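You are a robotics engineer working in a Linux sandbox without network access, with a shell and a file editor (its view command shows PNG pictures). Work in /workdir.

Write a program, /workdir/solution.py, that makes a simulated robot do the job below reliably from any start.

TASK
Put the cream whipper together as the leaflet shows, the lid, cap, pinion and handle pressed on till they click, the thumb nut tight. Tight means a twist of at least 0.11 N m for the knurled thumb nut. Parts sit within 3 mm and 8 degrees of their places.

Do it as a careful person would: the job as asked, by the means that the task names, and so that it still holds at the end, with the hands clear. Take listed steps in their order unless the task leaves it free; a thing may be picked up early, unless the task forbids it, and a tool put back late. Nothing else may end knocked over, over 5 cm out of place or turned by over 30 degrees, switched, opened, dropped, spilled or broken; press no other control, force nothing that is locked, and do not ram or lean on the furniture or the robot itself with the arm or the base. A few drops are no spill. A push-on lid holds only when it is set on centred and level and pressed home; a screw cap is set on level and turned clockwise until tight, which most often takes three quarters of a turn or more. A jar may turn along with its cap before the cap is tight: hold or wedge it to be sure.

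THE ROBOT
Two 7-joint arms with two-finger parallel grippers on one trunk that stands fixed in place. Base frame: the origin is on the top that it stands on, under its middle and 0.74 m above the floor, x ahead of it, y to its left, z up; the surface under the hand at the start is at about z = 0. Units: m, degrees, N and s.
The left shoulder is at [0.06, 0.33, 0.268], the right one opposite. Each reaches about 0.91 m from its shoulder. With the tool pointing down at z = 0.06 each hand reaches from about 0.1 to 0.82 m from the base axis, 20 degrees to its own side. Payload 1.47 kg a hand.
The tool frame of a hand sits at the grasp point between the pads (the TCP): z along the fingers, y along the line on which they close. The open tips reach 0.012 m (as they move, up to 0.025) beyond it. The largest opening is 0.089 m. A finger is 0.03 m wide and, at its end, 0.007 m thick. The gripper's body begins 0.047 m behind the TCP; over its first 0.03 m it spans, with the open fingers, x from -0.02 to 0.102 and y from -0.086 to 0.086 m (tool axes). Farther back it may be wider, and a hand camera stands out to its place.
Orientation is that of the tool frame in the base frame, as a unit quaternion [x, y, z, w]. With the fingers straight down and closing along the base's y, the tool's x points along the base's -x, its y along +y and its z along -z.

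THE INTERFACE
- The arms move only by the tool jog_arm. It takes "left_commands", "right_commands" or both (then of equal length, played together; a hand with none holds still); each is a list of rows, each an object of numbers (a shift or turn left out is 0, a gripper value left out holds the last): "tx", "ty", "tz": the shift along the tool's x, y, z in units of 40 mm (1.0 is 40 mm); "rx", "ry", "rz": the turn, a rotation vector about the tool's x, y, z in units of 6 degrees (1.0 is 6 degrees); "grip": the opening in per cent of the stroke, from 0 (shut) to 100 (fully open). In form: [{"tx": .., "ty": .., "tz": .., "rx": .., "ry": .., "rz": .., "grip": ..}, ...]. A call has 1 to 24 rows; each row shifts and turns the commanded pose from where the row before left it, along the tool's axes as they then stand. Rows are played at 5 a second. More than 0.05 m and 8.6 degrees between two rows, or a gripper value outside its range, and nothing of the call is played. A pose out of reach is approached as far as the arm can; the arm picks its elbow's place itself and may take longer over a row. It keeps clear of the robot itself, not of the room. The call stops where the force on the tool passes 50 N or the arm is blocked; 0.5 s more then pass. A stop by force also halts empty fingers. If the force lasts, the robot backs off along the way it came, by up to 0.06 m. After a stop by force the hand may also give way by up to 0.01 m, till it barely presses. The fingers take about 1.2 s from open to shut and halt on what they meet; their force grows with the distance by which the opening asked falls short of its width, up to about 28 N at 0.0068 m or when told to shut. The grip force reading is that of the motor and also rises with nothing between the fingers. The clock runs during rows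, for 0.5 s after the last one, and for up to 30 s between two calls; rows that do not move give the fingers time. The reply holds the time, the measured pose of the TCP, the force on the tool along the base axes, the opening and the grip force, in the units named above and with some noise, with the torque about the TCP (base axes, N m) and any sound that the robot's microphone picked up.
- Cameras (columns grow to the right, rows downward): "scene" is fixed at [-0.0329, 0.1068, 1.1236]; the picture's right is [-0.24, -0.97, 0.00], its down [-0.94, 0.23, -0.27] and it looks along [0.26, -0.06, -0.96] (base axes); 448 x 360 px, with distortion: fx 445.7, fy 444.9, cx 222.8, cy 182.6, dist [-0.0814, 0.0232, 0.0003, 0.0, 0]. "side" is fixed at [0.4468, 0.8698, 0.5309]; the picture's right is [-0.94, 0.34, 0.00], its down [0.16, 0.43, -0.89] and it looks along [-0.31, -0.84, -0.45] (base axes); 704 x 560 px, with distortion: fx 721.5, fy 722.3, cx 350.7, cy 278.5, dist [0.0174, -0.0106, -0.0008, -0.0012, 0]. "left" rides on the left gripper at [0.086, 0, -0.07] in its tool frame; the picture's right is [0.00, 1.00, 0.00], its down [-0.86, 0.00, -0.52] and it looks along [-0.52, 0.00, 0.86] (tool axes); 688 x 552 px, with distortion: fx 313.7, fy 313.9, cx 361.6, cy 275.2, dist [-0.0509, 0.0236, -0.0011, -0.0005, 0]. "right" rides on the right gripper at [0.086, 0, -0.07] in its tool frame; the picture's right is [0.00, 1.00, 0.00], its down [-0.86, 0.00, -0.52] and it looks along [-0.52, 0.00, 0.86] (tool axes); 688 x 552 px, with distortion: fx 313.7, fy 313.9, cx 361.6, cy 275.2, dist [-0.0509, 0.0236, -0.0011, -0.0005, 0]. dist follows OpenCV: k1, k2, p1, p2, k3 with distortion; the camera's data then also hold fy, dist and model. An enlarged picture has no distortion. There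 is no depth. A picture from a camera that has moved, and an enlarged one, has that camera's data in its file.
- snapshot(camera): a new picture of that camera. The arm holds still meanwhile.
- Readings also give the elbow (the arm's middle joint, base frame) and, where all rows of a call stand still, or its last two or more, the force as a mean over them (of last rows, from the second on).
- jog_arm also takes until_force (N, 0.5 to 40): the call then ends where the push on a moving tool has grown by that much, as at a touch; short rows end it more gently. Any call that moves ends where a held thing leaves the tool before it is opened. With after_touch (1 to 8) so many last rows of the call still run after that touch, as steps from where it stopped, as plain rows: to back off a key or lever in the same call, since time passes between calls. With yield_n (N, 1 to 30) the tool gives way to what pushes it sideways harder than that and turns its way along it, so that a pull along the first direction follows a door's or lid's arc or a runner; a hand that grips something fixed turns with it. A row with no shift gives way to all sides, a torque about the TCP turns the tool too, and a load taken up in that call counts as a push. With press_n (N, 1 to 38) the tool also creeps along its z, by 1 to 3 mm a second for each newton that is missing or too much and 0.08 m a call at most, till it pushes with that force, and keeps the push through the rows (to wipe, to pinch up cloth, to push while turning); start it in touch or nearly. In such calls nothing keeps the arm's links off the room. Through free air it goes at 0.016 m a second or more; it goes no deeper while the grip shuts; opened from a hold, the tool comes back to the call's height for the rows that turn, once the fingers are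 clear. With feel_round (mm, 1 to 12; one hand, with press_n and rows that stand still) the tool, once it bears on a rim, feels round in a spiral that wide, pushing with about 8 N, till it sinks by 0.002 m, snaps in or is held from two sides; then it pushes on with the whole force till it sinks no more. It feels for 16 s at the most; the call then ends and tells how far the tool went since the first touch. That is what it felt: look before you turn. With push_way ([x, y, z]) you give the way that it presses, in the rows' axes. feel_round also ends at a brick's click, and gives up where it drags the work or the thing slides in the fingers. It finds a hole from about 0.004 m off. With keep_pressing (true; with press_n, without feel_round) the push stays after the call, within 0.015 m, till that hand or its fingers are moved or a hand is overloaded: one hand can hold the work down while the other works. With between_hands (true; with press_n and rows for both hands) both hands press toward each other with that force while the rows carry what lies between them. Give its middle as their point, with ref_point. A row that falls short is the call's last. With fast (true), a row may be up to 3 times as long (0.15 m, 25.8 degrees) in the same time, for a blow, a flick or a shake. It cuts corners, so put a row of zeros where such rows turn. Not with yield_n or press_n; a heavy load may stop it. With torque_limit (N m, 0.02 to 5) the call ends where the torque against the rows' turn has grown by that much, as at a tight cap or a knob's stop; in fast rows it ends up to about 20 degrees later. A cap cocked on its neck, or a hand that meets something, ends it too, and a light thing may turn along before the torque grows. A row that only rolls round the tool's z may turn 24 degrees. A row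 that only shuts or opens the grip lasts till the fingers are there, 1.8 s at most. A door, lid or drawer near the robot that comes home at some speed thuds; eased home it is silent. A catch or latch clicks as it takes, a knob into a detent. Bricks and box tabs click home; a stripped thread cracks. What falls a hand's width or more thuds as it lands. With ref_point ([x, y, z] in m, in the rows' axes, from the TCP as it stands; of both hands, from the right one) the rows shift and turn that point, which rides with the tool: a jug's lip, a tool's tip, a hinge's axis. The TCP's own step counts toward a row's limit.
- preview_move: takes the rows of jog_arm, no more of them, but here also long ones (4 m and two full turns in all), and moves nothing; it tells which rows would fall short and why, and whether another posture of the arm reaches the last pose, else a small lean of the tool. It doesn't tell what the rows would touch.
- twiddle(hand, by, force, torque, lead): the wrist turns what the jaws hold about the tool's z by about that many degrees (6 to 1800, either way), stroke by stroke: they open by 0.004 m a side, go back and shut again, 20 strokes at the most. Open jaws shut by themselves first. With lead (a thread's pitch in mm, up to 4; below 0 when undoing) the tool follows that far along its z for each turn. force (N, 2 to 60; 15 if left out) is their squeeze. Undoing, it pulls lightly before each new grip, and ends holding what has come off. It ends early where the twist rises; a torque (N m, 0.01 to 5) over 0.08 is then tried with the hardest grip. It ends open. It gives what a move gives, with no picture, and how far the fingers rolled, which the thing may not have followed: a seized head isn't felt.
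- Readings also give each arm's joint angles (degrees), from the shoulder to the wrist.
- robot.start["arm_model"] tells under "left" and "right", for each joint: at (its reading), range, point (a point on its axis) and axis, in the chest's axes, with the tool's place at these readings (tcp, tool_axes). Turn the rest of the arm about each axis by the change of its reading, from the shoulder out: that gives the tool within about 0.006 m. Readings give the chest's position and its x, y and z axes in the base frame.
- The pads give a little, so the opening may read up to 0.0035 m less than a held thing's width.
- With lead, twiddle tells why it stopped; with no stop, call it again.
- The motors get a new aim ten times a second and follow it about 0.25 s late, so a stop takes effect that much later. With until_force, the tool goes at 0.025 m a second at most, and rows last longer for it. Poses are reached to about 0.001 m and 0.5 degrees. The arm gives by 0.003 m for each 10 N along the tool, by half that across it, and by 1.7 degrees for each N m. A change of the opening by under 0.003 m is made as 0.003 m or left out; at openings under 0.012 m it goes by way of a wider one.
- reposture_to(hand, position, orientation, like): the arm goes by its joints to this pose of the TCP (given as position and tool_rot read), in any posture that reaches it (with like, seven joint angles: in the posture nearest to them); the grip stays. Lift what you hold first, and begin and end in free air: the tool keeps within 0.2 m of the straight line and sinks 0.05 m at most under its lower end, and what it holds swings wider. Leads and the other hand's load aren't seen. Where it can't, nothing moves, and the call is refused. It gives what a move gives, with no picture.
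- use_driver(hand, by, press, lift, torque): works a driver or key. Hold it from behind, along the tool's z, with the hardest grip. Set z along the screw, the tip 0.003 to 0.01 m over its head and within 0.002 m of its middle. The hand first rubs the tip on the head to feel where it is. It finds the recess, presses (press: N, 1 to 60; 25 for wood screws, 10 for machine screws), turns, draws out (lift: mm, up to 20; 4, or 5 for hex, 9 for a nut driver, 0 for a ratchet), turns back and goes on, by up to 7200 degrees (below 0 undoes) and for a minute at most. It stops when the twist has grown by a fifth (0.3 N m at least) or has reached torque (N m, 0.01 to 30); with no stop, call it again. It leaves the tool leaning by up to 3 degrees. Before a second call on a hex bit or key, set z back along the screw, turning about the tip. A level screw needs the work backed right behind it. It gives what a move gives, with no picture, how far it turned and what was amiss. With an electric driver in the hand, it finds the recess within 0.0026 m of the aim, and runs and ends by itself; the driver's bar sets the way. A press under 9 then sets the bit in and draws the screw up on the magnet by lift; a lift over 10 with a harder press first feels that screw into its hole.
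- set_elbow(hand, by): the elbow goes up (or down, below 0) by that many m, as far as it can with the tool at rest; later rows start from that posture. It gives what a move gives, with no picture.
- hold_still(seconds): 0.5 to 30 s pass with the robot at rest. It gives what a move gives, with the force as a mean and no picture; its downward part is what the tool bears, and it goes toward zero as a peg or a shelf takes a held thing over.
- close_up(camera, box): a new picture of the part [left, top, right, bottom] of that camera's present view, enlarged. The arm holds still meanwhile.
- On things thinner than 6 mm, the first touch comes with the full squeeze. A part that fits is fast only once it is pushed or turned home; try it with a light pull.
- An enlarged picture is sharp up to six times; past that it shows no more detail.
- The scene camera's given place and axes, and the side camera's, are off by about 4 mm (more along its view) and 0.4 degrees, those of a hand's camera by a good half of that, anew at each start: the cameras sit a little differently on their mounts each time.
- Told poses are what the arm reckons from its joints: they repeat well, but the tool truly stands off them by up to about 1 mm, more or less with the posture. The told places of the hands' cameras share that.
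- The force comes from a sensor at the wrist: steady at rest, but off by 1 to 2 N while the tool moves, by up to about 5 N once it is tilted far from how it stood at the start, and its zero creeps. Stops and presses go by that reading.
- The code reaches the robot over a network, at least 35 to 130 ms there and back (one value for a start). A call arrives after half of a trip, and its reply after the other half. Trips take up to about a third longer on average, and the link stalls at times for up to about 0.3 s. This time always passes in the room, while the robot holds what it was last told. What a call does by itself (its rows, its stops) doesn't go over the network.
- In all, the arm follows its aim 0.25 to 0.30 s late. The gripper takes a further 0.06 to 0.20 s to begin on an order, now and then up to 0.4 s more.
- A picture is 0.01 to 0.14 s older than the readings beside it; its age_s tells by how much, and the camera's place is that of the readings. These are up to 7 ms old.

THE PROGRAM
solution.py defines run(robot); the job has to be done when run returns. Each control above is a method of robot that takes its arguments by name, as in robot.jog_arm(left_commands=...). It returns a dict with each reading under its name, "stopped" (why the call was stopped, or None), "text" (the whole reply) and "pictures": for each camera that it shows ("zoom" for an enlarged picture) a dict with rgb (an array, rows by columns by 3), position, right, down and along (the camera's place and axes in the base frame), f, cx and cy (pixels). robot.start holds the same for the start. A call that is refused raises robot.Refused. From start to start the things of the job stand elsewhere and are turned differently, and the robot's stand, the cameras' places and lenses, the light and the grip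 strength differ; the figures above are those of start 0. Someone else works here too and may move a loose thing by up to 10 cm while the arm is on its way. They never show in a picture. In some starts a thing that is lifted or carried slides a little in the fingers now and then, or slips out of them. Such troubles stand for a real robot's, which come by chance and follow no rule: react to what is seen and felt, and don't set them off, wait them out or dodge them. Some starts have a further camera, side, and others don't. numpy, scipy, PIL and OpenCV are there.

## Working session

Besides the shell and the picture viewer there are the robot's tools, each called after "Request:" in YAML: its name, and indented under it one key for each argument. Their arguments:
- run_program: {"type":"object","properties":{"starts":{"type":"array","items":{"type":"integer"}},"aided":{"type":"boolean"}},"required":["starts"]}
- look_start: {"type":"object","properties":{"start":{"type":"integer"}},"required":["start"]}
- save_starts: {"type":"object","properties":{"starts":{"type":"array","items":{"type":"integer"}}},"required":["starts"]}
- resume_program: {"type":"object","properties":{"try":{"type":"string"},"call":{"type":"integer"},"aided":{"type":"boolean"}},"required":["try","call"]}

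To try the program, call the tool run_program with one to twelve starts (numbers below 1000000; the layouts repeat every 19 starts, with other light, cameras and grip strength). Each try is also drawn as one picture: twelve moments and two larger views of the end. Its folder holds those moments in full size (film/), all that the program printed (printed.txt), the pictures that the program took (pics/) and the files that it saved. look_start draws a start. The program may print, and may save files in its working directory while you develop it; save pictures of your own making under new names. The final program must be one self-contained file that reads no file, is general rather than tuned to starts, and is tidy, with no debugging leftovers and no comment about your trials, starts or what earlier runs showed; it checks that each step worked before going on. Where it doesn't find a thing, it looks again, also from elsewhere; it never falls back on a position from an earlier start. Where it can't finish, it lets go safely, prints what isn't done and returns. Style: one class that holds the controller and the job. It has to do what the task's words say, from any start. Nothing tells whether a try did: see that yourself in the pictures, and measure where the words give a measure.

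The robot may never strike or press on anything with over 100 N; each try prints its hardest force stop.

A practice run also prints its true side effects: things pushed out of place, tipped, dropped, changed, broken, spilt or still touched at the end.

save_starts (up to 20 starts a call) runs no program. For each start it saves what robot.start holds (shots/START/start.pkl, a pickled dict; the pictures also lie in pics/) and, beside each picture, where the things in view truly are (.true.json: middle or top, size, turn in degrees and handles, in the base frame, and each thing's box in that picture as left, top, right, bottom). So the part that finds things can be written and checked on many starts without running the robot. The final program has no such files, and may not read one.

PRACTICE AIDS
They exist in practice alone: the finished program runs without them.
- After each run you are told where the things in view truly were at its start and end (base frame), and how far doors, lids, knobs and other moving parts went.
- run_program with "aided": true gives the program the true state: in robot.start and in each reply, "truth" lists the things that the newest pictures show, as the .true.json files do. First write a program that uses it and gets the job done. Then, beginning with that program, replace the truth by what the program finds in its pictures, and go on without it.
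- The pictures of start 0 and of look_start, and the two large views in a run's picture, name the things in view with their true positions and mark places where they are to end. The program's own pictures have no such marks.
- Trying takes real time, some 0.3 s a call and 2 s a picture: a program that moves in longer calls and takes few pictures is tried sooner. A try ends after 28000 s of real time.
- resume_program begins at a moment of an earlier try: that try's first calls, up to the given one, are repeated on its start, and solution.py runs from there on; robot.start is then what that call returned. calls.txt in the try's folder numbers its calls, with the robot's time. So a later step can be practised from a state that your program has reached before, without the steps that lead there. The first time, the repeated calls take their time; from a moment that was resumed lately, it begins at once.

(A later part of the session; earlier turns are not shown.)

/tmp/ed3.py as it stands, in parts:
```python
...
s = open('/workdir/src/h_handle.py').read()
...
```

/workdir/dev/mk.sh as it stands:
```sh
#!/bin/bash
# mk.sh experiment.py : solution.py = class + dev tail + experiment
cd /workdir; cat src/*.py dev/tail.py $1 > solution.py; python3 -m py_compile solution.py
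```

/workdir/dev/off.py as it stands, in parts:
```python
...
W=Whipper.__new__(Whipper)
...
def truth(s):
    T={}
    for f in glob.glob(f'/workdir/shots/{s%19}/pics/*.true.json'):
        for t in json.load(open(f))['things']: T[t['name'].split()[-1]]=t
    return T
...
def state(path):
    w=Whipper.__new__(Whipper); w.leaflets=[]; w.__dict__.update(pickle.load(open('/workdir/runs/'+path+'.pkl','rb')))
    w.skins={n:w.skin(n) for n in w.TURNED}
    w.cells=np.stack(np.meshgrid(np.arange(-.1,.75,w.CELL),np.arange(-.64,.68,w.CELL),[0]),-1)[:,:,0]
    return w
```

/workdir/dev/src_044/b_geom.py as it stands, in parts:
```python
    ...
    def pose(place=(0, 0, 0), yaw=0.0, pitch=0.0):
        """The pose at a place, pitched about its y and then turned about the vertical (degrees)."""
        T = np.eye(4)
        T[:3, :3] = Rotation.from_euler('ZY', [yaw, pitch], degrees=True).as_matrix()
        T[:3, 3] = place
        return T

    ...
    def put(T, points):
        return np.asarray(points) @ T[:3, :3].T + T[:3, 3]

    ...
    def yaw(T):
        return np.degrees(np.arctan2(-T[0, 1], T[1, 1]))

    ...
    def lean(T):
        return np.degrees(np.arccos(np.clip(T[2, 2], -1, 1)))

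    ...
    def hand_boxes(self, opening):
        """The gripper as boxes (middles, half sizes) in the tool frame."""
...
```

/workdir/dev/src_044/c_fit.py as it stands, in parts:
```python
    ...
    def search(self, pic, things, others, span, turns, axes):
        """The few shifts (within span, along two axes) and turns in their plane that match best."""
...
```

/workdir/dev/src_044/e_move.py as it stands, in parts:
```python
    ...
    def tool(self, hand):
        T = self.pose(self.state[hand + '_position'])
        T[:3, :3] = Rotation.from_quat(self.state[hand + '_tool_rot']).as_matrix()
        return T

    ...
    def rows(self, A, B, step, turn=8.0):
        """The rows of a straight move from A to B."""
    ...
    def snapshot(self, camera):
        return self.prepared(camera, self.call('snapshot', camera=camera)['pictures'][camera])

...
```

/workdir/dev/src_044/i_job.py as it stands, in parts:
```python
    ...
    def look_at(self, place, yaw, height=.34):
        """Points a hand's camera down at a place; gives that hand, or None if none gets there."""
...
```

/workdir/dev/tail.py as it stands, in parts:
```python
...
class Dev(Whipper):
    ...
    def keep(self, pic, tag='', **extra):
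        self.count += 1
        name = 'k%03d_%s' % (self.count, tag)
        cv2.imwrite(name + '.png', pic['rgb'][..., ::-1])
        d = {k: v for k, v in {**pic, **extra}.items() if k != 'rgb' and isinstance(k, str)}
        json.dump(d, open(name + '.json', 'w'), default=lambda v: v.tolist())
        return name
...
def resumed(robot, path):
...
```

```bash
cd /workdir; awk '/== dump wheel/,0' runs/044_start301/log.txt | cut -c1-220 | head -50; echo ......; awk '/== dump ring/,0' runs/044_start306/log.txt | grep -v -E "^spot|  -> None|identify_" | cut -c1-240 | head -50
```

```text
== dump wheel call 377 t 568.8 cpu 108
leaflet 10.6 13.6 [(array([678., 100.]), 9)]
k122_measure_wheel s64 at [ 118.7  -161.31    0.29] lean 0.1 yaw 44.4 ERR [ 0.69 -0.32 -0.21] tilt 0
  gripped wheel off [ 0.25  0.12 -0.15] tilt 10 r t 586.4 F [0.7, 0.5, 0.0] M [-0.06, 0.09, -0.01] w 0.0187
k123_load_wheel s66 at [ 123.02 -157.95   41.15] lean 0.1 yaw 44.4 own [15.09 -0.42 32.93] change [-0.55 -0.42 -0.18] rot [-0.03 -0.21 -0.06] ERR [ 0.02  0.06 -0.35] tilt 0
  carry wheel 0 [0.29 0.33 0.87 0.65 1.24 0.42] [0.08 0.08 0.12 0.14 0.21 0.21 0.21 0.21 0.21 0.21 0.21 0.21]
k124_load_wheel s70 at [150.85  89.49 239.89] lean 0.2 yaw 70.4 own [15.11 -0.4  32.98] change [0.03 0.02 0.05] rot [-0.04  0.13  0.  ] ERR [-0.17 -0.54 -0.61] tilt 0
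k125_whipper_lid s46 at [135.14  47.31 102.21] lean 0.0 yaw 70.4 ERR [ 0.15 -0.68 -0.39] tilt 0
Setback: the jar is not where it was.
  carry wheel 0 [0.26 0.36 0.54 0.47 0.94 0.39] [0.27 0.27 0.27 0.27 0.27 0.27 0.27 0.27 0.27 0.27]
k126_whipper_lid s31 at [135.46  47.66 102.43] lean 0.0 yaw 70.8 ERR [ 0.46 -0.34 -0.17] tilt 0
  carry wheel 0 [0.42 0.8  0.46 1.26 0.64 0.64] [0.38 0.38 0.38 0.38 0.38 0.38 0.38 0.38 0.38 0.38 0.38 0.38 0.38 0.38]
k127_whipper_lid s38 at [135.52  47.26 102.41] lean 0.0 yaw 70.3 ERR [ 0.53 -0.73 -0.19] tilt 0
k128_whipper_lid s28 at [135.27  47.21 102.39] lean 0.0 yaw 70.7 ERR [ 0.27 -0.78 -0.21] tilt 0
  carry wheel 2 [0.65 0.9  0.52 1.18 0.75 0.56] [0.38 0.38 0.38 0.38 0.38 0.38 0.38 0.38 0.38 0.38 0.38 0.38 0.38 0.38 0.38 0.38 0.38]
k129_whipper_lid s39 at [135.77  47.17 102.38] lean 0.0 yaw 70.5 ERR [ 0.78 -0.83 -0.22] tilt 0
  carry wheel 0 [0.42 0.43 0.64 0.57 0.82 0.65] [0.38 0.38 0.38 0.38 0.38 0.38 0.38 0.38 0.38 0.38 0.38 0.38]
k130_whipper_lid s28 at [135.21  47.28 102.39] lean 0.0 yaw 70.5 ERR [ 0.22 -0.71 -0.21] tilt 0
REFUSED 415 reposture_to [  28.   -2.   24.   95.   23.  103. -125.] {'hand': 'right', 'position': array([0.08, 0.1 , 0.38]), 'like': array([ 98.  ,  10.85,  -0.  ,  78.9 , -17.78, 112.26, 139.44]), 'orientation': array(
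k131_whipper_lid s30 at [135.52  47.84 102.4 ] lean 0.0 yaw 70.7 ERR [ 0.52 -0.16 -0.2 ] tilt 0
Setback: the jar is not found.
  carry wheel 0 [0.05 0.19 0.21 0.32 0.35 0.22] [0.38 0.38 0.38]
k132_whipper_lid s31 at [135.39  47.49 102.41] lean 0.0 yaw 70.9 ERR [ 0.39 -0.5  -0.19] tilt 0
  carry wheel 0 [0.42 0.8  0.46 1.26 0.64 0.64] [0.38 0.38 0.38 0.38 0.38 0.38 0.38 0.38 0.38 0.38 0.38 0.38 0.38 0.38]
k133_whipper_lid s39 at [135.16  47.63 102.42] lean 0.0 yaw 70.2 ERR [ 0.16 -0.36 -0.18] tilt 0
k134_whipper_lid s33 at [135.64  47.02 102.41] lean 0.0 yaw 69.0 ERR [ 0.65 -0.98 -0.19] tilt 0
  carry wheel 2 [0.65 0.9  0.52 1.18 0.75 0.56] [0.38 0.38 0.38 0.38 0.38 0.38 0.38 0.38 0.38 0.38 0.38 0.38 0.38 0.38 0.38 0.38 0.38]
k135_whipper_lid s39 at [135.18  47.53 102.4 ] lean 0.0 yaw 70.5 ERR [ 0.19 -0.47 -0.2 ] tilt 0
  carry wheel 0 [0.42 0.43 0.64 0.57 0.82 0.65] [0.38 0.38 0.38 0.38 0.38 0.38 0.38 0.38 0.38 0.38 0.38 0.38]
k136_whipper_lid s28 at [135.33  47.33 102.39] lean 0.0 yaw 70.6 ERR [ 0.33 -0.67 -0.21] tilt 0
REFUSED 439 reposture_to [  28.   -2.   24.   95.   23.  103. -125.] {'hand': 'right', 'position': array([0.08, 0.1 , 0.38]), 'like': array([ 98.  ,  10.85,  -0.  ,  78.9 , -17.78, 112.26, 139.44]), 'orientation': array(
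k137_whipper_lid s32 at [135.49  47.75 102.39] lean 0.0 yaw 70.8 ERR [ 0.49 -0.24 -0.21] tilt 0
Setback: the jar is not found.
  carry wheel 0 [0.05 0.19 0.21 0.32 0.35 0.22] [0.38 0.38 0.38]
k138_whipper_lid s31 at [135.3   47.62 102.43] lean 0.0 yaw 71.1 ERR [ 0.31 -0.37 -0.17] tilt 0
  carry wheel 0 [0.42 0.8  0.46 1.26 0.64 0.64] [0.38 0.38 0.38 0.38 0.38 0.38 0.38 0.38 0.38 0.38 0.38 0.38 0.38 0.38]
k139_whipper_lid s40 at [135.4   47.51 102.41] lean 0.0 yaw 70.3 ERR [ 0.4  -0.49 -0.19] tilt 0
k140_whipper_lid s31 at [135.42  47.26 102.4 ] lean 0.0 yaw 70.2 ERR [ 0.42 -0.74 -0.2 ] tilt 0
  carry wheel 2 [0.65 0.9  0.52 1.18 0.75 0.56] [0.38 0.38 0.38 0.38 0.38 0.38 0.38 0.38 0.38 0.38 0.38 0.38 0.38 0.38 0.38 0.38 0.38]
k141_whipper_lid s42 at [135.49  47.5  102.38] lean 0.0 yaw 70.5 ERR [ 0.5  -0.5  -0.22] tilt 0
  carry wheel 0 [0.42 0.43 0.64 0.57 0.82 0.65] [0.38 0.38 0.38 0.38 0.38 0.38 0.38 0.38 0.38 0.38 0.38 0.38]
k142_whipper_lid s27 at [135.46  47.49 102.4 ] lean 0.0 yaw 70.6 ERR [ 0.46 -0.51 -0.2 ] tilt 0
REFUSED 463 reposture_to [  29.   -2.   24.   95.   23.  103. -125.] {'hand': 'right', 'position': array([0.08, 0.1 , 0.38]), 'like': array([ 98.  ,  10.85,   0.  ,  78.9 , -17.78, 112.26, 139.44]), 'orientation': array(
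k143_whipper_lid s32 at [135.32  47.62 102.4 ] lean 0.0 yaw 70.8 ERR [ 0.33 -0.37 -0.2 ] tilt 0
Setback: the jar is not found.
  carry wheel 0 [0.05 0.19 0.21 0.32 0.35 0.22] [0.38 0.38 0.38]
k144_whipper_lid s31 at [135.58  47.71 102.41] lean 0.0 yaw 70.9 ERR [ 0.58 -0.29 -0.19] tilt 0
  carry wheel 0 [0.42 0.8  0.46 1.26 0.64 0.64] [0.38 0.38 0.38 0.38 0.38 0.38 0.38 0.38 0.38 0.38 0.38 0.38 0.38 0.38]
k145_whipper_lid s40 at [135.65  47.49 102.42] lean 0.0 yaw 70.4 ERR [ 0.66 -0.5  -0.18] tilt 0
k146_whipper_lid s30 at [135.56  47.18 102.4 ] lean 0.0 yaw 70.4 ERR [ 0.57 -0.82 -0.2 ] tilt 0
......
== dump ring call 130 t 178.3 cpu 48
leaflet 6.0 9.8 [(array([510., 164.]), 0), (array([502., 172.]), 0)]
k056_measure_ring s90 at [269.56 518.22   0.54] lean 0.0 yaw 90.0 ERR [-0.43 -0.78 -0.21] tilt 0
  gripped ring off [-0.16 -0.19 -0.24] tilt 0 l t 198.1 F [0.0, 0.2, 0.4] M [0.01, -0.04, 0.01] w 0.0104
k057_load_ring s89 at [269.54 517.49  40.71] lean 0.2 yaw 90.2 own [-0.69 50.84 28.08] change [-0.53 -1.16  0.11] rot [-0.11  0.09 -0.  ] ERR [-0.45 -0.51 -0.04] tilt 0
k058_load_ring s90 at [ 32.45 159.98 158.15] lean 0.2 yaw -50.0 own [-0.62 50.85 28.07] change [ 0.06  0.01 -0.  ] rot [ 0.06 -0.03  0.  ] ERR [ 0.45 -1.01  0.4 ] tilt 0
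k059_whipper_jar s52 at [ 32.94 159.23   0.29] lean 0.0 yaw 90.0 ERR [ 0.93 -0.79 -0.81] tilt 0
   SLIP 154 jog_arm 214.1 at [ 32.8 109.1 150.4] None
Setback: the ring has slipped out of the fingers.
   TRUTH ring [ 32. 161. 161.] -> [ 27. 165. 108.] tilt 12 call 155
k060_whipper_jar s50 at [ 32.46 158.62  -0.11] lean 0.0 yaw 90.0 ERR [ 0.45 -1.4  -1.21] tilt 0
k061_seated_ring s65 at [ 28.27 162.55 102.67] lean 1.6 yaw -50.0 ERR [ 1.31 -2.54 -2.08] tilt 12
  seated off [-4.18  3.96  8.58] yaw -139.9996461365853
  still there lid 0.94
  still there pinion 0.0
  still there nut 0.69
  still there wheel 0.97
  still there handle 0.82
  still there spacer -1
  still there cap 0.66
  still there lid -1
  still there pinion 0.0
  still there nut 0.58
  still there wheel -1
  still there handle 0.62
  still there spacer -1
  still there cap 0.63
REFUSED 195 reposture_to [-70.  -5.  -4. 105.  -0.  85.   1.] {'hand': 'left', 'position': array([0.07, 0.23, 0.34]), 'like': array([ -17.71,  -81.44,   -0.  ,  146.73,   25.69,  133.19, -123.01]), 'orientation': array([-0.48,  0.84, -0.12,
REFUSED 197 reposture_to [-67. -22.   6. 121.   3.  86.  13.] {'hand': 'left', 'position': array([0.07, 0.23, 0.34]), 'like': array([ -17.71,  -81.44,   -0.  ,  146.73,   25.69,  133.19, -123.01]), 'orientation': array([-0.48,  0.84, -0.12,
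  still there lid 0.88
  still there pinion 0.0
  still there nut 0.75
  still there wheel 0.97
  still there handle 0.71
  still there spacer 1.0
  still there cap 0.65
   > 224 reposture_to 341.7 ['stopped (left hand): the force on the tool passed its limit at 61 N (the readings are from after the stop); the commanded pose is now the measured one']
Setback: the ring is not found.
leaflet 9.1 12.1 [(array([510., 164.]), 0), (array([502., 172.]), 0)]
Setback: the ring is not found.
leaflet 9.1 12.1 [(array([510., 164.]), 0), (array([502., 172.]), 0)]
Setback: the ring is not found.
leaflet 9.1 12.1 [(array([510., 164.]), 0), (array([502., 172.]), 0)]
Setback: the ring is not found.
leaflet 9.1 12.1 [(array([510., 164.]), 0), (array([502., 172.]), 0)]
Setback: the ring is not found.
leaflet 9.1 12.1 [(array([510., 164.]), 0), (array([502., 172.]), 0)]
Setback: the ring is not found.
leaflet 9.1 12.1 [(array([510., 164.]), 0), (array([502., 172.]), 0)]
Setback: the ring is not found.
```

View /workdir/runs/044_start306/film.png

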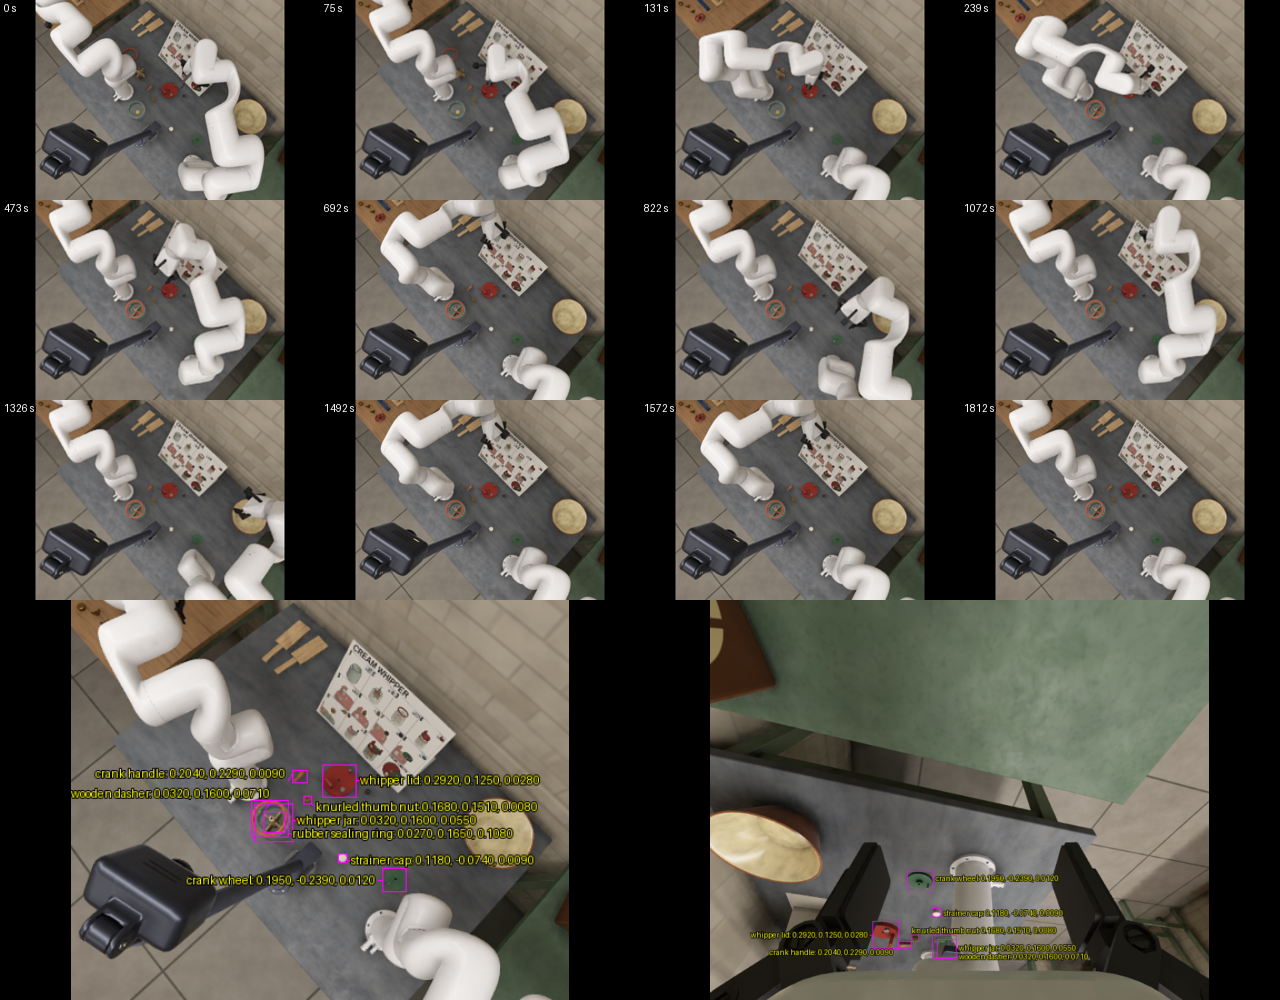

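```bash
cd /workdir; . dev/env; grep -E "_whipper_" runs/044_start301/log.txt | head -22 | cut -c1-30 | tr '\n' ' '; echo; cat dev/ov.py; python3 dev/ov.py v/a.png 2 1 runs/044_start301/k125_whipper_lid.png runs/044_start301/k126_whipper_lid.png runs/044_start306/k061_seated_ring.png runs/044_start301/k129_whipper_lid.png; sed -n '220,226p' runs/044_start306/calls.txt | cut -c1-420
```

```text
k053_whipper_jar s60 at [135.4 k056_whipper_jar s63 at [135.3 k061_whipper_jar s55 at [133.8 k064_whipper_jar s65 at [133.8 k069_whipper_jar s55 at [133.6 k072_whipper_jar s58 at [133.4 k077_whipper_lid s82 at [133.6 k080_whipper_lid s83 at [133.8 k109_whipper_lid s72 at [135.0 k112_whipper_lid s78 at [134.8 k117_whipper_lid s61 at [135.1 k120_whipper_lid s65 at [134.9 k125_whipper_lid s46 at [135.1 k126_whipper_lid s31 at [135.4 k127_whipper_lid s38 at [135.5 k128_whipper_lid s28 at [135.2 k129_whipper_lid s39 at [135.7 k130_whipper_lid s28 at [135.2 k131_whipper_lid s30 at [135.5 k132_whipper_lid s31 at [135.3 k133_whipper_lid s39 at [135.1 k134_whipper_lid s33 at [135.6 
# ov.py out cols scale files... : overlays of the noted fits
from off import *
out,cols,sc=sys.argv[1],int(sys.argv[2]),float(sys.argv[3]); ims=[]
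for f in sys.argv[4:]:
    p=load(f); th=[(n,np.array(T)) for n,T in p.get('things',[])]; ot=[(n,np.array(T)) for n,T in p.get('others',[])]
    tag='/'.join(f.split('/')[-2:])[:-4]+(' %.2f'%p['share'] if 'share' in p else '')
    if th: im=overlay(p,th,ot,1,text=tag)
    else:
        im=cv2.rotate(p['rgb'][...,::-1].copy(),cv2.ROTATE_180); cv2.putText(im,tag,(3,14),0,.45,(0,255,255),1)
    ims.append(cv2.resize(im,None,fx=sc,fy=sc,interpolation=cv2.INTER_AREA))
cv2.imwrite(out,vis.mont(ims,cols))
220 339.0 s jog_arm
221 339.0 s snapshot
222 341.7 s reposture_to
223 343.3 s jog_arm
224 345.7 s reposture_to
225 348.3 s reposture_to
226 350.0 s reposture_to
```

View /workdir/v/a.png

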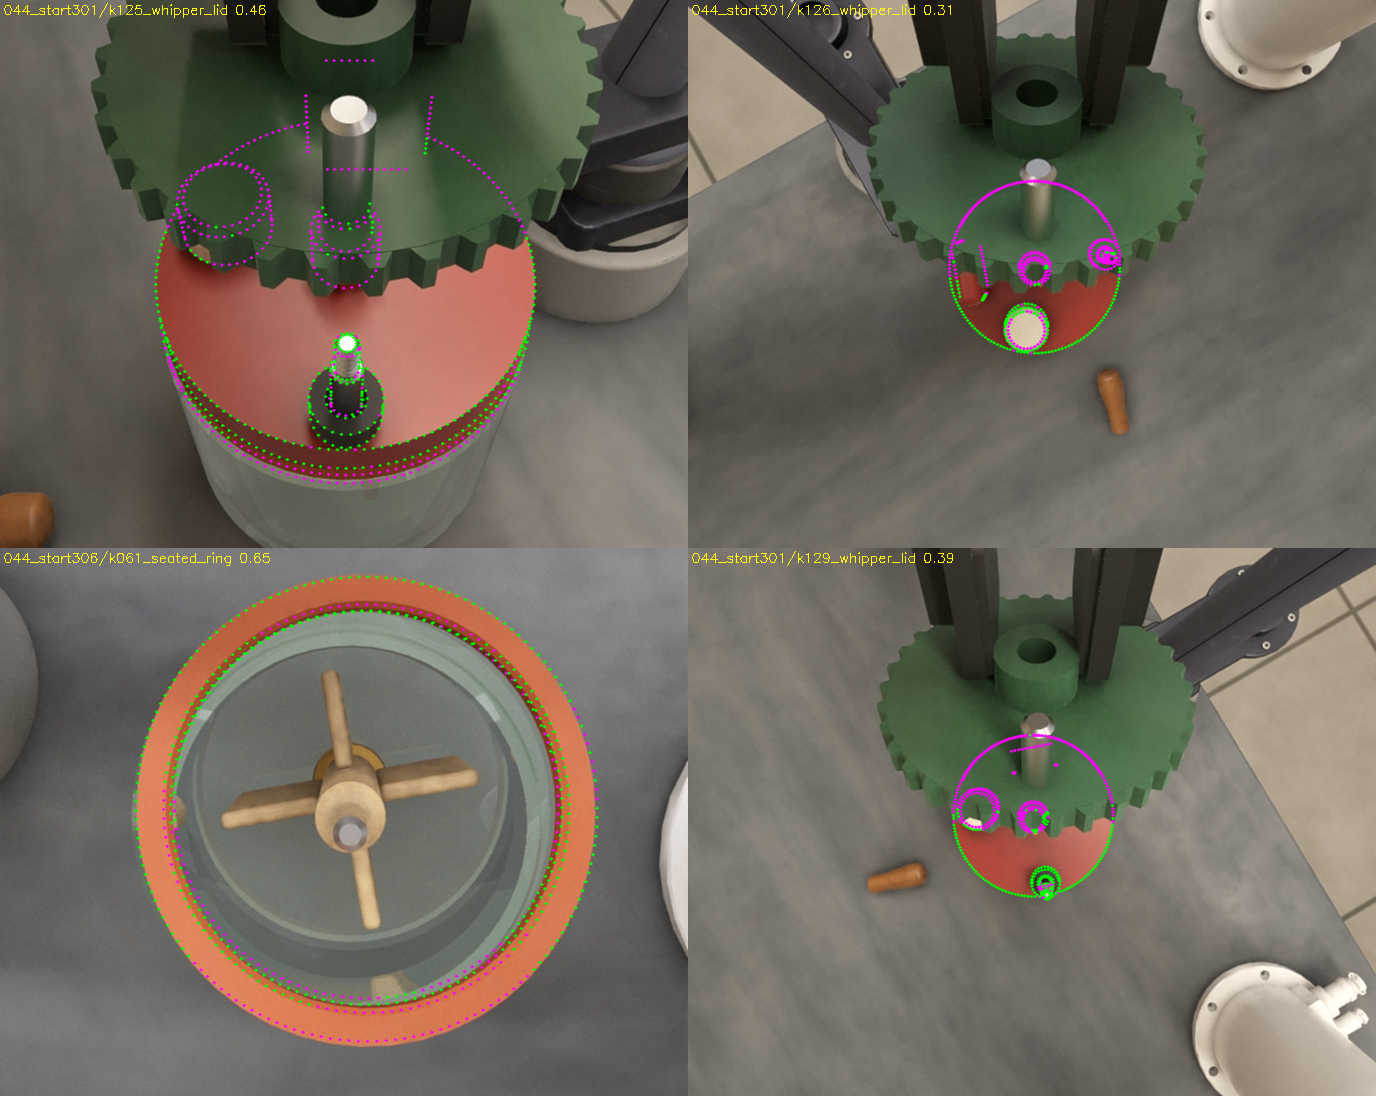

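```bash
cd /workdir; . dev/env; cat > dev/slips2.py <<'E'
import glob,re,numpy as np
for d in sorted(glob.glob('/workdir/runs/0[234]*')):
    try: L=open(d+'/log.txt').read().split('\n')
    except: continue
    if any('CYCLE' in l for l in L): continue
    jar=None; t0=None; rows=[]
    for i,l in enumerate(L):
        m=re.search(r'_(whipper_\w+|identify_jar) s(\d+) at \[(.*?)\]',l)
        if m and int(m[2])>45: jar=np.array(m[3].split(),float)
        m=re.search(r'gripped (\w+) .* t ([\d.]+)',l)
        if m: name,t0=m[1],float(m[2])
        m=re.search(r'SLIP (\d+) (\w+) ([\d.]+) at \[(.*?)\]',l)
        if m and jar is not None and t0:
            p=np.array(m[4].split(),float); r=np.hypot(*(p-jar)[:2])
            tr=[x for x in L[i:i+12] if 'TRUTH '+name in x]
            z=re.search(r'-> \[(.*?)\] tilt (\d+)',tr[0]) if tr else None
            rows.append(f"{name}:{float(m[3])-t0:.0f}s r{r:.0f} z{p[2]:.0f}" + (f">{z[1].split()[2]}/{z[2]}" if z else ''))
    if rows: print(d[14:], '; '.join(rows)[:230])
E
python3 dev/slips2.py; cat runs/044_start306/calls.txt | sed -n '214,226p'; ls runs/044_start306 | grep -v "^k" 
```

```text
029_start39 pinion:4s r120 z120>14./0; wheel:7s r229 z76>12./0
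029_start45 nut:5s r271 z74>8./180; nut:4s r269 z74>13./90
029_start46 wheel:3s r371 z74>12./0
030_start57 ring:2s r204 z70>4./0
030_start61 ring:6s r188 z68>4./0; lid:2s r260 z92>28./0; pinion:6s r201 z81>10./90; pinion:3s r213 z69>14./0; handle:2s r247 z66>9./86
030_start72 dasher:3s r330 z150>62./0
031_start77 handle:6s r242 z92>9./86
031_start78 ring:3s r482 z69>4./0; handle:8s r236 z93>9./86
031_start79 pinion:2s r204 z69>10./90
031_start83 ring:2s r347 z66>4./0; wheel:6s r364 z74>12./0
031_start84 ring:8s r173 z74>4./0
031_start87 handle:11s r241 z61>9./86; handle:6s r247 z94>9./86; handle:4s r197 z94>26./0
031_start92 ring:12s r78 z189>13./9
033_start79 dasher:9s r216 z198
033_start82 dasher:9s r215 z198
033_start84 dasher:9s r235 z198
033_start89 dasher:9s r353 z198
034_start79 dasher:9s r216 z198
034_start83 dasher:3s r181 z150>29./90; ring:16s r126 z216
034_start84 dasher:10s r236 z198; ring:17s r137 z216; ring:5s r177 z157>4./180
034_start89 dasher:10s r352 z198; ring:19s r134 z215
036_start79 dasher:10s r214 z198; ring:6s r319 z68>4./0; ring:8s r62 z189>4./180; ring:2s r187 z69>4./180
036_start82 dasher:9s r215 z198; ring:19s r141 z216
040_start215 dasher:5s r151 z176>62./0
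044_start303 cap:5s r142 z108>9./0; wheel:8s r156 z121>12./0
044_start304 handle:12s r236 z97>26./0
044_start306 ring:16s r50 z150>108./12
044_start308 lid:4s r228 z92>28./0
044_start309 ring:5s r246 z68>4./0
214 330.7 s jog_arm
215 330.7 s snapshot
216 333.4 s reposture_to
217 334.9 s reposture_to
218 337.3 s reposture_to
219 337.4 s preview_move
220 339.0 s jog_arm
221 339.0 s snapshot
222 341.7 s reposture_to
223 343.3 s jog_arm
224 345.7 s reposture_to
225 348.3 s reposture_to
226 350.0 s reposture_to
calls.txt
film
film.png
log.txt
pics
printed.txt
solution.py
state_dasher.pkl
state_end.pkl
state_ring.pkl
```

```bash
cd /workdir; cat > dev/e21.py <<'E'
def run(robot):
    w = resumed(robot, '044_start306/state_end'); w.calls = 0
    for h in w.HANDS:
        w.aims[h] = w.tool(h); print(h, w.state[h + '_joint angles'], w.tool(h)[:3, 3], w.yaw(w.tool(h)), w.lean(w.tool(h)))
    old = w.reposture
    def rep(hand, T, joints):
        print('reposture', hand, T[:3, 3], joints.round())
        ok = old(hand, T, joints)
        print('  ->', ok, w.state[hand + '_joint angles'], w.tool(hand)[:3, 3], w.state[hand + '_wrist_force'], w.state['text'][:600] if not ok else '')
        if not ok:
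            for c in ('scene', hand): w.keep(w.snapshot(c), c)
        return ok
    w.reposture = rep
    w.active = 'left'
    print(w.look_at((.15, -.15), 180))
E
dev/mk.sh dev/e21.py
```

```text
(no output)
```

Request:
resume_program:
  try: "044_start306"
  call: 221
  aided: true

```text
start 306: the program ran to its end; ended at 342 s after 3 calls; force stops 0; side effects: none; picture: runs/045_start306/film.png
truly, at the start (base frame, m): whipper jar middle [0.033, 0.16, 0.055], turned 58.0 degrees; wooden dasher middle [0.223, 0.346, 0.062], turned 103.0 degrees; rubber sealing ring middle [0.27, 0.519, 0.004], turned 100.0 degrees; black spacer middle [0.339, 0.03, 0.005], turned -170.0 degrees; crank wheel middle [0.195, -0.239, 0.012], turned 166.0 degrees; whipper lid middle [0.292, 0.125, 0.028], turned -6.0 degrees; strainer cap middle [0.118, -0.074, 0.009], turned 126.0 degrees; brass pinion middle [0.086, 0.427, 0.01], turned 97.0 degrees; knurled thumb nut middle [0.168, 0.151, 0.008], turned 111.0 degrees; crank handle middle [0.204, 0.229, 0.009], turned -177.0 degrees; whipper leaflet middle [0.512, 0.164, 0.133], turned -91.0 degrees
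truly, at the end (base frame, m): whipper jar middle [0.032, 0.16, 0.055], turned 58.0 degrees; wooden dasher middle [0.032, 0.16, 0.071], turned 10.0 degrees; rubber sealing ring middle [0.027, 0.165, 0.108], turned -33.0 degrees; black spacer middle [0.339, 0.03, 0.005], turned -170.0 degrees; crank wheel middle [0.195, -0.239, 0.012], turned 166.0 degrees; whipper lid middle [0.292, 0.125, 0.028], turned -6.0 degrees; strainer cap middle [0.118, -0.074, 0.009], turned 126.0 degrees; brass pinion middle [0.086, 0.427, 0.01], turned 97.0 degrees; knurled thumb nut middle [0.168, 0.151, 0.008], turned 111.0 degrees; crank handle middle [0.204, 0.229, 0.009], turned -177.0 degrees
```

```bash
cd /workdir; cat runs/045_start306/log.txt | cut -c1-400; cat runs/045_start306/calls.txt | tail -5
```

```text
left [74.1, 50.9, -1.2, 33.3, 9.1, 69.0, -17.6] [ 0.25 -0.42  0.34] 90.03920316570948 152.00567519570154
right [-70.6, -4.9, -3.9, 104.9, -0.4, 84.9, 0.4] [ 0.17 -0.75  0.33] 105.0487043671319 175.16329371289694
reposture left [ 0.23 -0.15  0.34] [  59.   17.    0.   78.   24.   99. -121.]
  -> True [54.3, 17.2, 5.5, 78.5, 22.6, 98.5, -119.6] [ 0.23 -0.15  0.34] [1.0, -1.1, -0.7] 
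left
220 337.9 s jog_arm
221 338.0 s snapshot
222 340.9 s reposture_to
223 341.0 s preview_move
224 341.8 s jog_arm
```

```bash
cd /workdir; sed -i 's/w.look_at((.15, -.15), 180)/w.look_at((.42, -.15), 90)/' dev/e21.py; dev/mk.sh dev/e21.py
```

```text
(no output)
```

Request:
resume_program:
  try: "044_start306"
  call: 221
  aided: true

```text
start 306: the program ran to its end; ended at 351 s after 10 calls; force stops 1, the hardest at 64 N; side effects: none; picture: runs/046_start306/film.png
truly, at the start (base frame, m): whipper jar middle [0.033, 0.16, 0.055], turned 58.0 degrees; wooden dasher middle [0.223, 0.346, 0.062], turned 103.0 degrees; rubber sealing ring middle [0.27, 0.519, 0.004], turned 100.0 degrees; black spacer middle [0.339, 0.03, 0.005], turned -170.0 degrees; crank wheel middle [0.195, -0.239, 0.012], turned 166.0 degrees; whipper lid middle [0.292, 0.125, 0.028], turned -6.0 degrees; strainer cap middle [0.118, -0.074, 0.009], turned 126.0 degrees; brass pinion middle [0.086, 0.427, 0.01], turned 97.0 degrees; knurled thumb nut middle [0.168, 0.151, 0.008], turned 111.0 degrees; crank handle middle [0.204, 0.229, 0.009], turned -177.0 degrees; whipper leaflet middle [0.512, 0.164, 0.133], turned -91.0 degrees
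truly, at the end (base frame, m): whipper jar middle [0.032, 0.16, 0.055], turned 58.0 degrees; wooden dasher middle [0.032, 0.16, 0.071], turned 10.0 degrees; rubber sealing ring middle [0.027, 0.165, 0.108], turned -33.0 degrees; black spacer middle [0.339, 0.03, 0.005], turned -170.0 degrees; crank wheel middle [0.195, -0.239, 0.012], turned 166.0 degrees; whipper lid middle [0.292, 0.125, 0.028], turned -6.0 degrees; strainer cap middle [0.118, -0.074, 0.009], turned 126.0 degrees; brass pinion middle [0.086, 0.427, 0.01], turned 97.0 degrees; knurled thumb nut middle [0.168, 0.151, 0.008], turned 111.0 degrees; crank handle middle [0.204, 0.229, 0.009], turned -177.0 degrees; cream pancheon middle [0.532, -0.36, 0.04], turned -90.0 degrees
```

```bash
cd /workdir; cat runs/046_start306/log.txt | cut -c1-700; ls runs/046_start306
```

```text
left [74.1, 50.9, -1.2, 33.3, 9.1, 69.0, -17.6] [ 0.25 -0.42  0.34] 90.01965213716812 151.9273984747509
right [-70.6, -4.9, -3.9, 104.9, -0.4, 84.9, 0.4] [ 0.17 -0.75  0.33] 105.14267962732269 175.0676067662579
reposture left [0.68 0.03 0.35] [ 24.  32.  -1.  58.   6.  74. -12.]
   > 1 reposture_to 340.0 ['stopped (left hand): the force on the tool passed its limit at 64 N (the readings are from after the stop); the commanded pose is now the measured one']
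  -> False [31.7, 33.8, 0.2, 55.6, 6.5, 72.1, -13.6] [ 0.64 -0.06  0.35] [-2.8, -0.1, 0.3] t: 340.0
left_position: [0.6405, -0.059, 0.3539]
left_tool_rot: [0.912, -0.374, 0.149, 0.082]
left_wrist_force: [-2.8, -0.1, 0.3]
left_ft_torque: [0.02, -0.33, -0.09]
left_grip_width: 0.0889
left_finger_force: 0.1
left_joint angles: [31.7, 33.8, 0.2, 55.6, 6.5, 72.1, -13.6]
left_elbow: [0.236, 0.2211, 0.4821]
right_position: [0.1738, -0.7472, 0.3286]
right_tool_rot: [0.793, -0.607, -0.035, -0.025]
right_wrist_force: [0.3, -0.6, 0.2]
right_ft_torque: [0.11, 0.05, 0.0]
right_grip_width: 0.0889
right_finger_force: 0.1
right_joint angles: [-70.6, -5.0, -3.9, 105.0, -0.4, 84.9, 0.5]
right_elbow: [0
reposture left [0.59 0.31 0.34] [ -0.   1.   2. 100.   3.  68.  -5.]
  -> True [15.6, 1.6, -14.7, 99.7, 3.4, 67.8, -4.9] [0.59 0.31 0.34] [-0.2, -0.2, 0.0] 
reposture left [0.45 0.62 0.33] [-38.  -2.   1. 102.   1.  76.  -2.]
  -> True [-36.6, -1.8, -0.3, 102.4, 1.5, 76.2, -2.3] [0.45 0.62 0.33] [0.2, -0.2, 0.3] 
reposture left [0.17 0.75 0.33] [-75.  -5.   0. 105.   0.  85.   0.]
  -> True [-70.8, -5.1, -4.4, 105.1, 0.1, 84.9, 0.3] [0.17 0.75 0.33] [-0.2, -0.2, 0.2] 
reposture right [ 0.42 -0.23  0.34] [ -2. -23.  -0. 125.  28.  80. -97.]
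  -> True [-2.9, -22.9, 1.1, 124.9, 28.7, 80.4, -97.4] [ 0.42 -0.23  0.34] [0.4, -0.6, 0.1] 
right
calls.txt
film
film.png
k306_scene.json
k306_scene.png
k307_left.json
k307_left.png
log.txt
pics
printed.txt
solution.py
```

```bash
cd /workdir; . dev/env; cat dev/mont.py | head -12; python3 - <<'E'
import cv2,numpy as np
a=cv2.imread('runs/046_start306/k306_scene.png'); b=cv2.imread('runs/046_start306/k307_left.png')
a=cv2.resize(a,(688,552)); cv2.imwrite('v/a.png',np.hstack([a,b]))
E
```

```text
import sys,cv2,numpy as np
# usage: mont.py out cols scale rot files...
out,cols,sc,rot=sys.argv[1],int(sys.argv[2]),float(sys.argv[3]),int(sys.argv[4])
ims=[]
for f in sys.argv[5:]:
    i=cv2.imread(f)
    if rot: i=cv2.rotate(i,cv2.ROTATE_180)
    i=cv2.resize(i,None,fx=sc,fy=sc,interpolation=cv2.INTER_AREA if sc<1 else cv2.INTER_CUBIC)
    cv2.putText(i,'/'.join(f.split('/')[-2:])[-34:-4],(3,12),0,0.4,(0,255,255),1)
    ims.append(i)
H=max(i.shape[0] for i in ims);W=max(i.shape[1] for i in ims)
M=np.zeros((H*((len(ims)+cols-1)//cols),W*cols,3),np.uint8)
```

View /workdir/v/a.png

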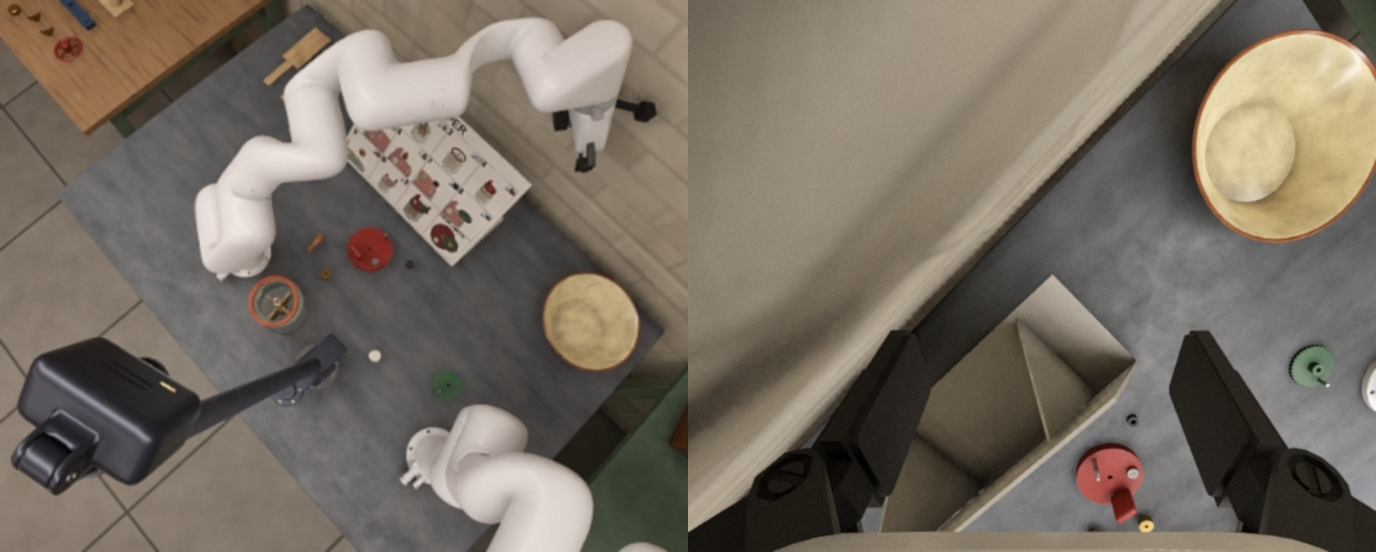

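```bash
cd /workdir; . dev/env; cat > dev/t_wall.py <<'E'
from off import *
import itertools
T=W.pose([0.6405,-0.059,0.3539]); T[:3,:3]=Rotation.from_quat([0.912,-0.374,0.149,0.082]).as_matrix()
m,h=W.hand_boxes(.089); print('reach x', (W.put(T,m)[:,0]+h@np.abs(T[0,:3]))[:5])
for s in range(19):
    t=truth(s); print(s, {k:np.round(v['centre'][:2],3).tolist() for k,v in t.items() if k in('leaflet','pancheon','paddle')}, round(t['leaflet']['yaw']+90), 'max part x', max(v['centre'][0] for k,v in t.items() if k in W.STEPS or k=='jar'), round(t['pancheon']['centre'][0]-t['leaflet']['centre'][0],3) if 'pancheon' in t else '')
E
python3 dev/t_wall.py
```

```text
reach x [0.69 0.62 0.72 0.68 0.67]
0 {'leaflet': [0.563, -0.02]} 3 max part x 0.439 
1 {'leaflet': [0.608, 0.083]} -3 max part x 0.458 
2 {'leaflet': [0.512, 0.164]} -1 max part x 0.339 
3 {'leaflet': [0.663, -0.037]} 6 max part x 0.483 
4 {'leaflet': [0.631, 0.18]} -7 max part x 0.394 
5 {'leaflet': [0.663, 0.041]} -15 max part x 0.408 
6 {'pancheon': [0.632, -0.46], 'leaflet': [0.58, -0.043]} 6 max part x 0.481 0.052
7 {'leaflet': [0.673, 0.252]} -10 max part x 0.458 
8 {'leaflet': [0.66, 0.184]} -3 max part x 0.492 
9 {'leaflet': [0.647, -0.045]} 4 max part x 0.476 
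10 {'leaflet': [0.671, -0.034], 'pancheon': [0.682, -0.56]} -2 max part x 0.478 0.011
11 {'leaflet': [0.625, -0.114]} 0 max part x 0.408 
12 {'leaflet': [0.599, -0.071]} -3 max part x 0.443 
13 {'leaflet': [0.668, -0.079]} 17 max part x 0.424 
14 {'leaflet': [0.686, -0.014]} -2 max part x 0.508 
15 {'leaflet': [0.621, -0.018]} 3 max part x 0.363 
16 {'leaflet': [0.687, 0.098], 'pancheon': [0.682, -0.41]} 8 max part x 0.45 -0.005
17 {'leaflet': [0.584, -0.009], 'pancheon': [0.632, -0.51]} 0 max part x 0.433 0.048
18 {'leaflet': [0.642, 0.224]} -1 max part x 0.482 
```

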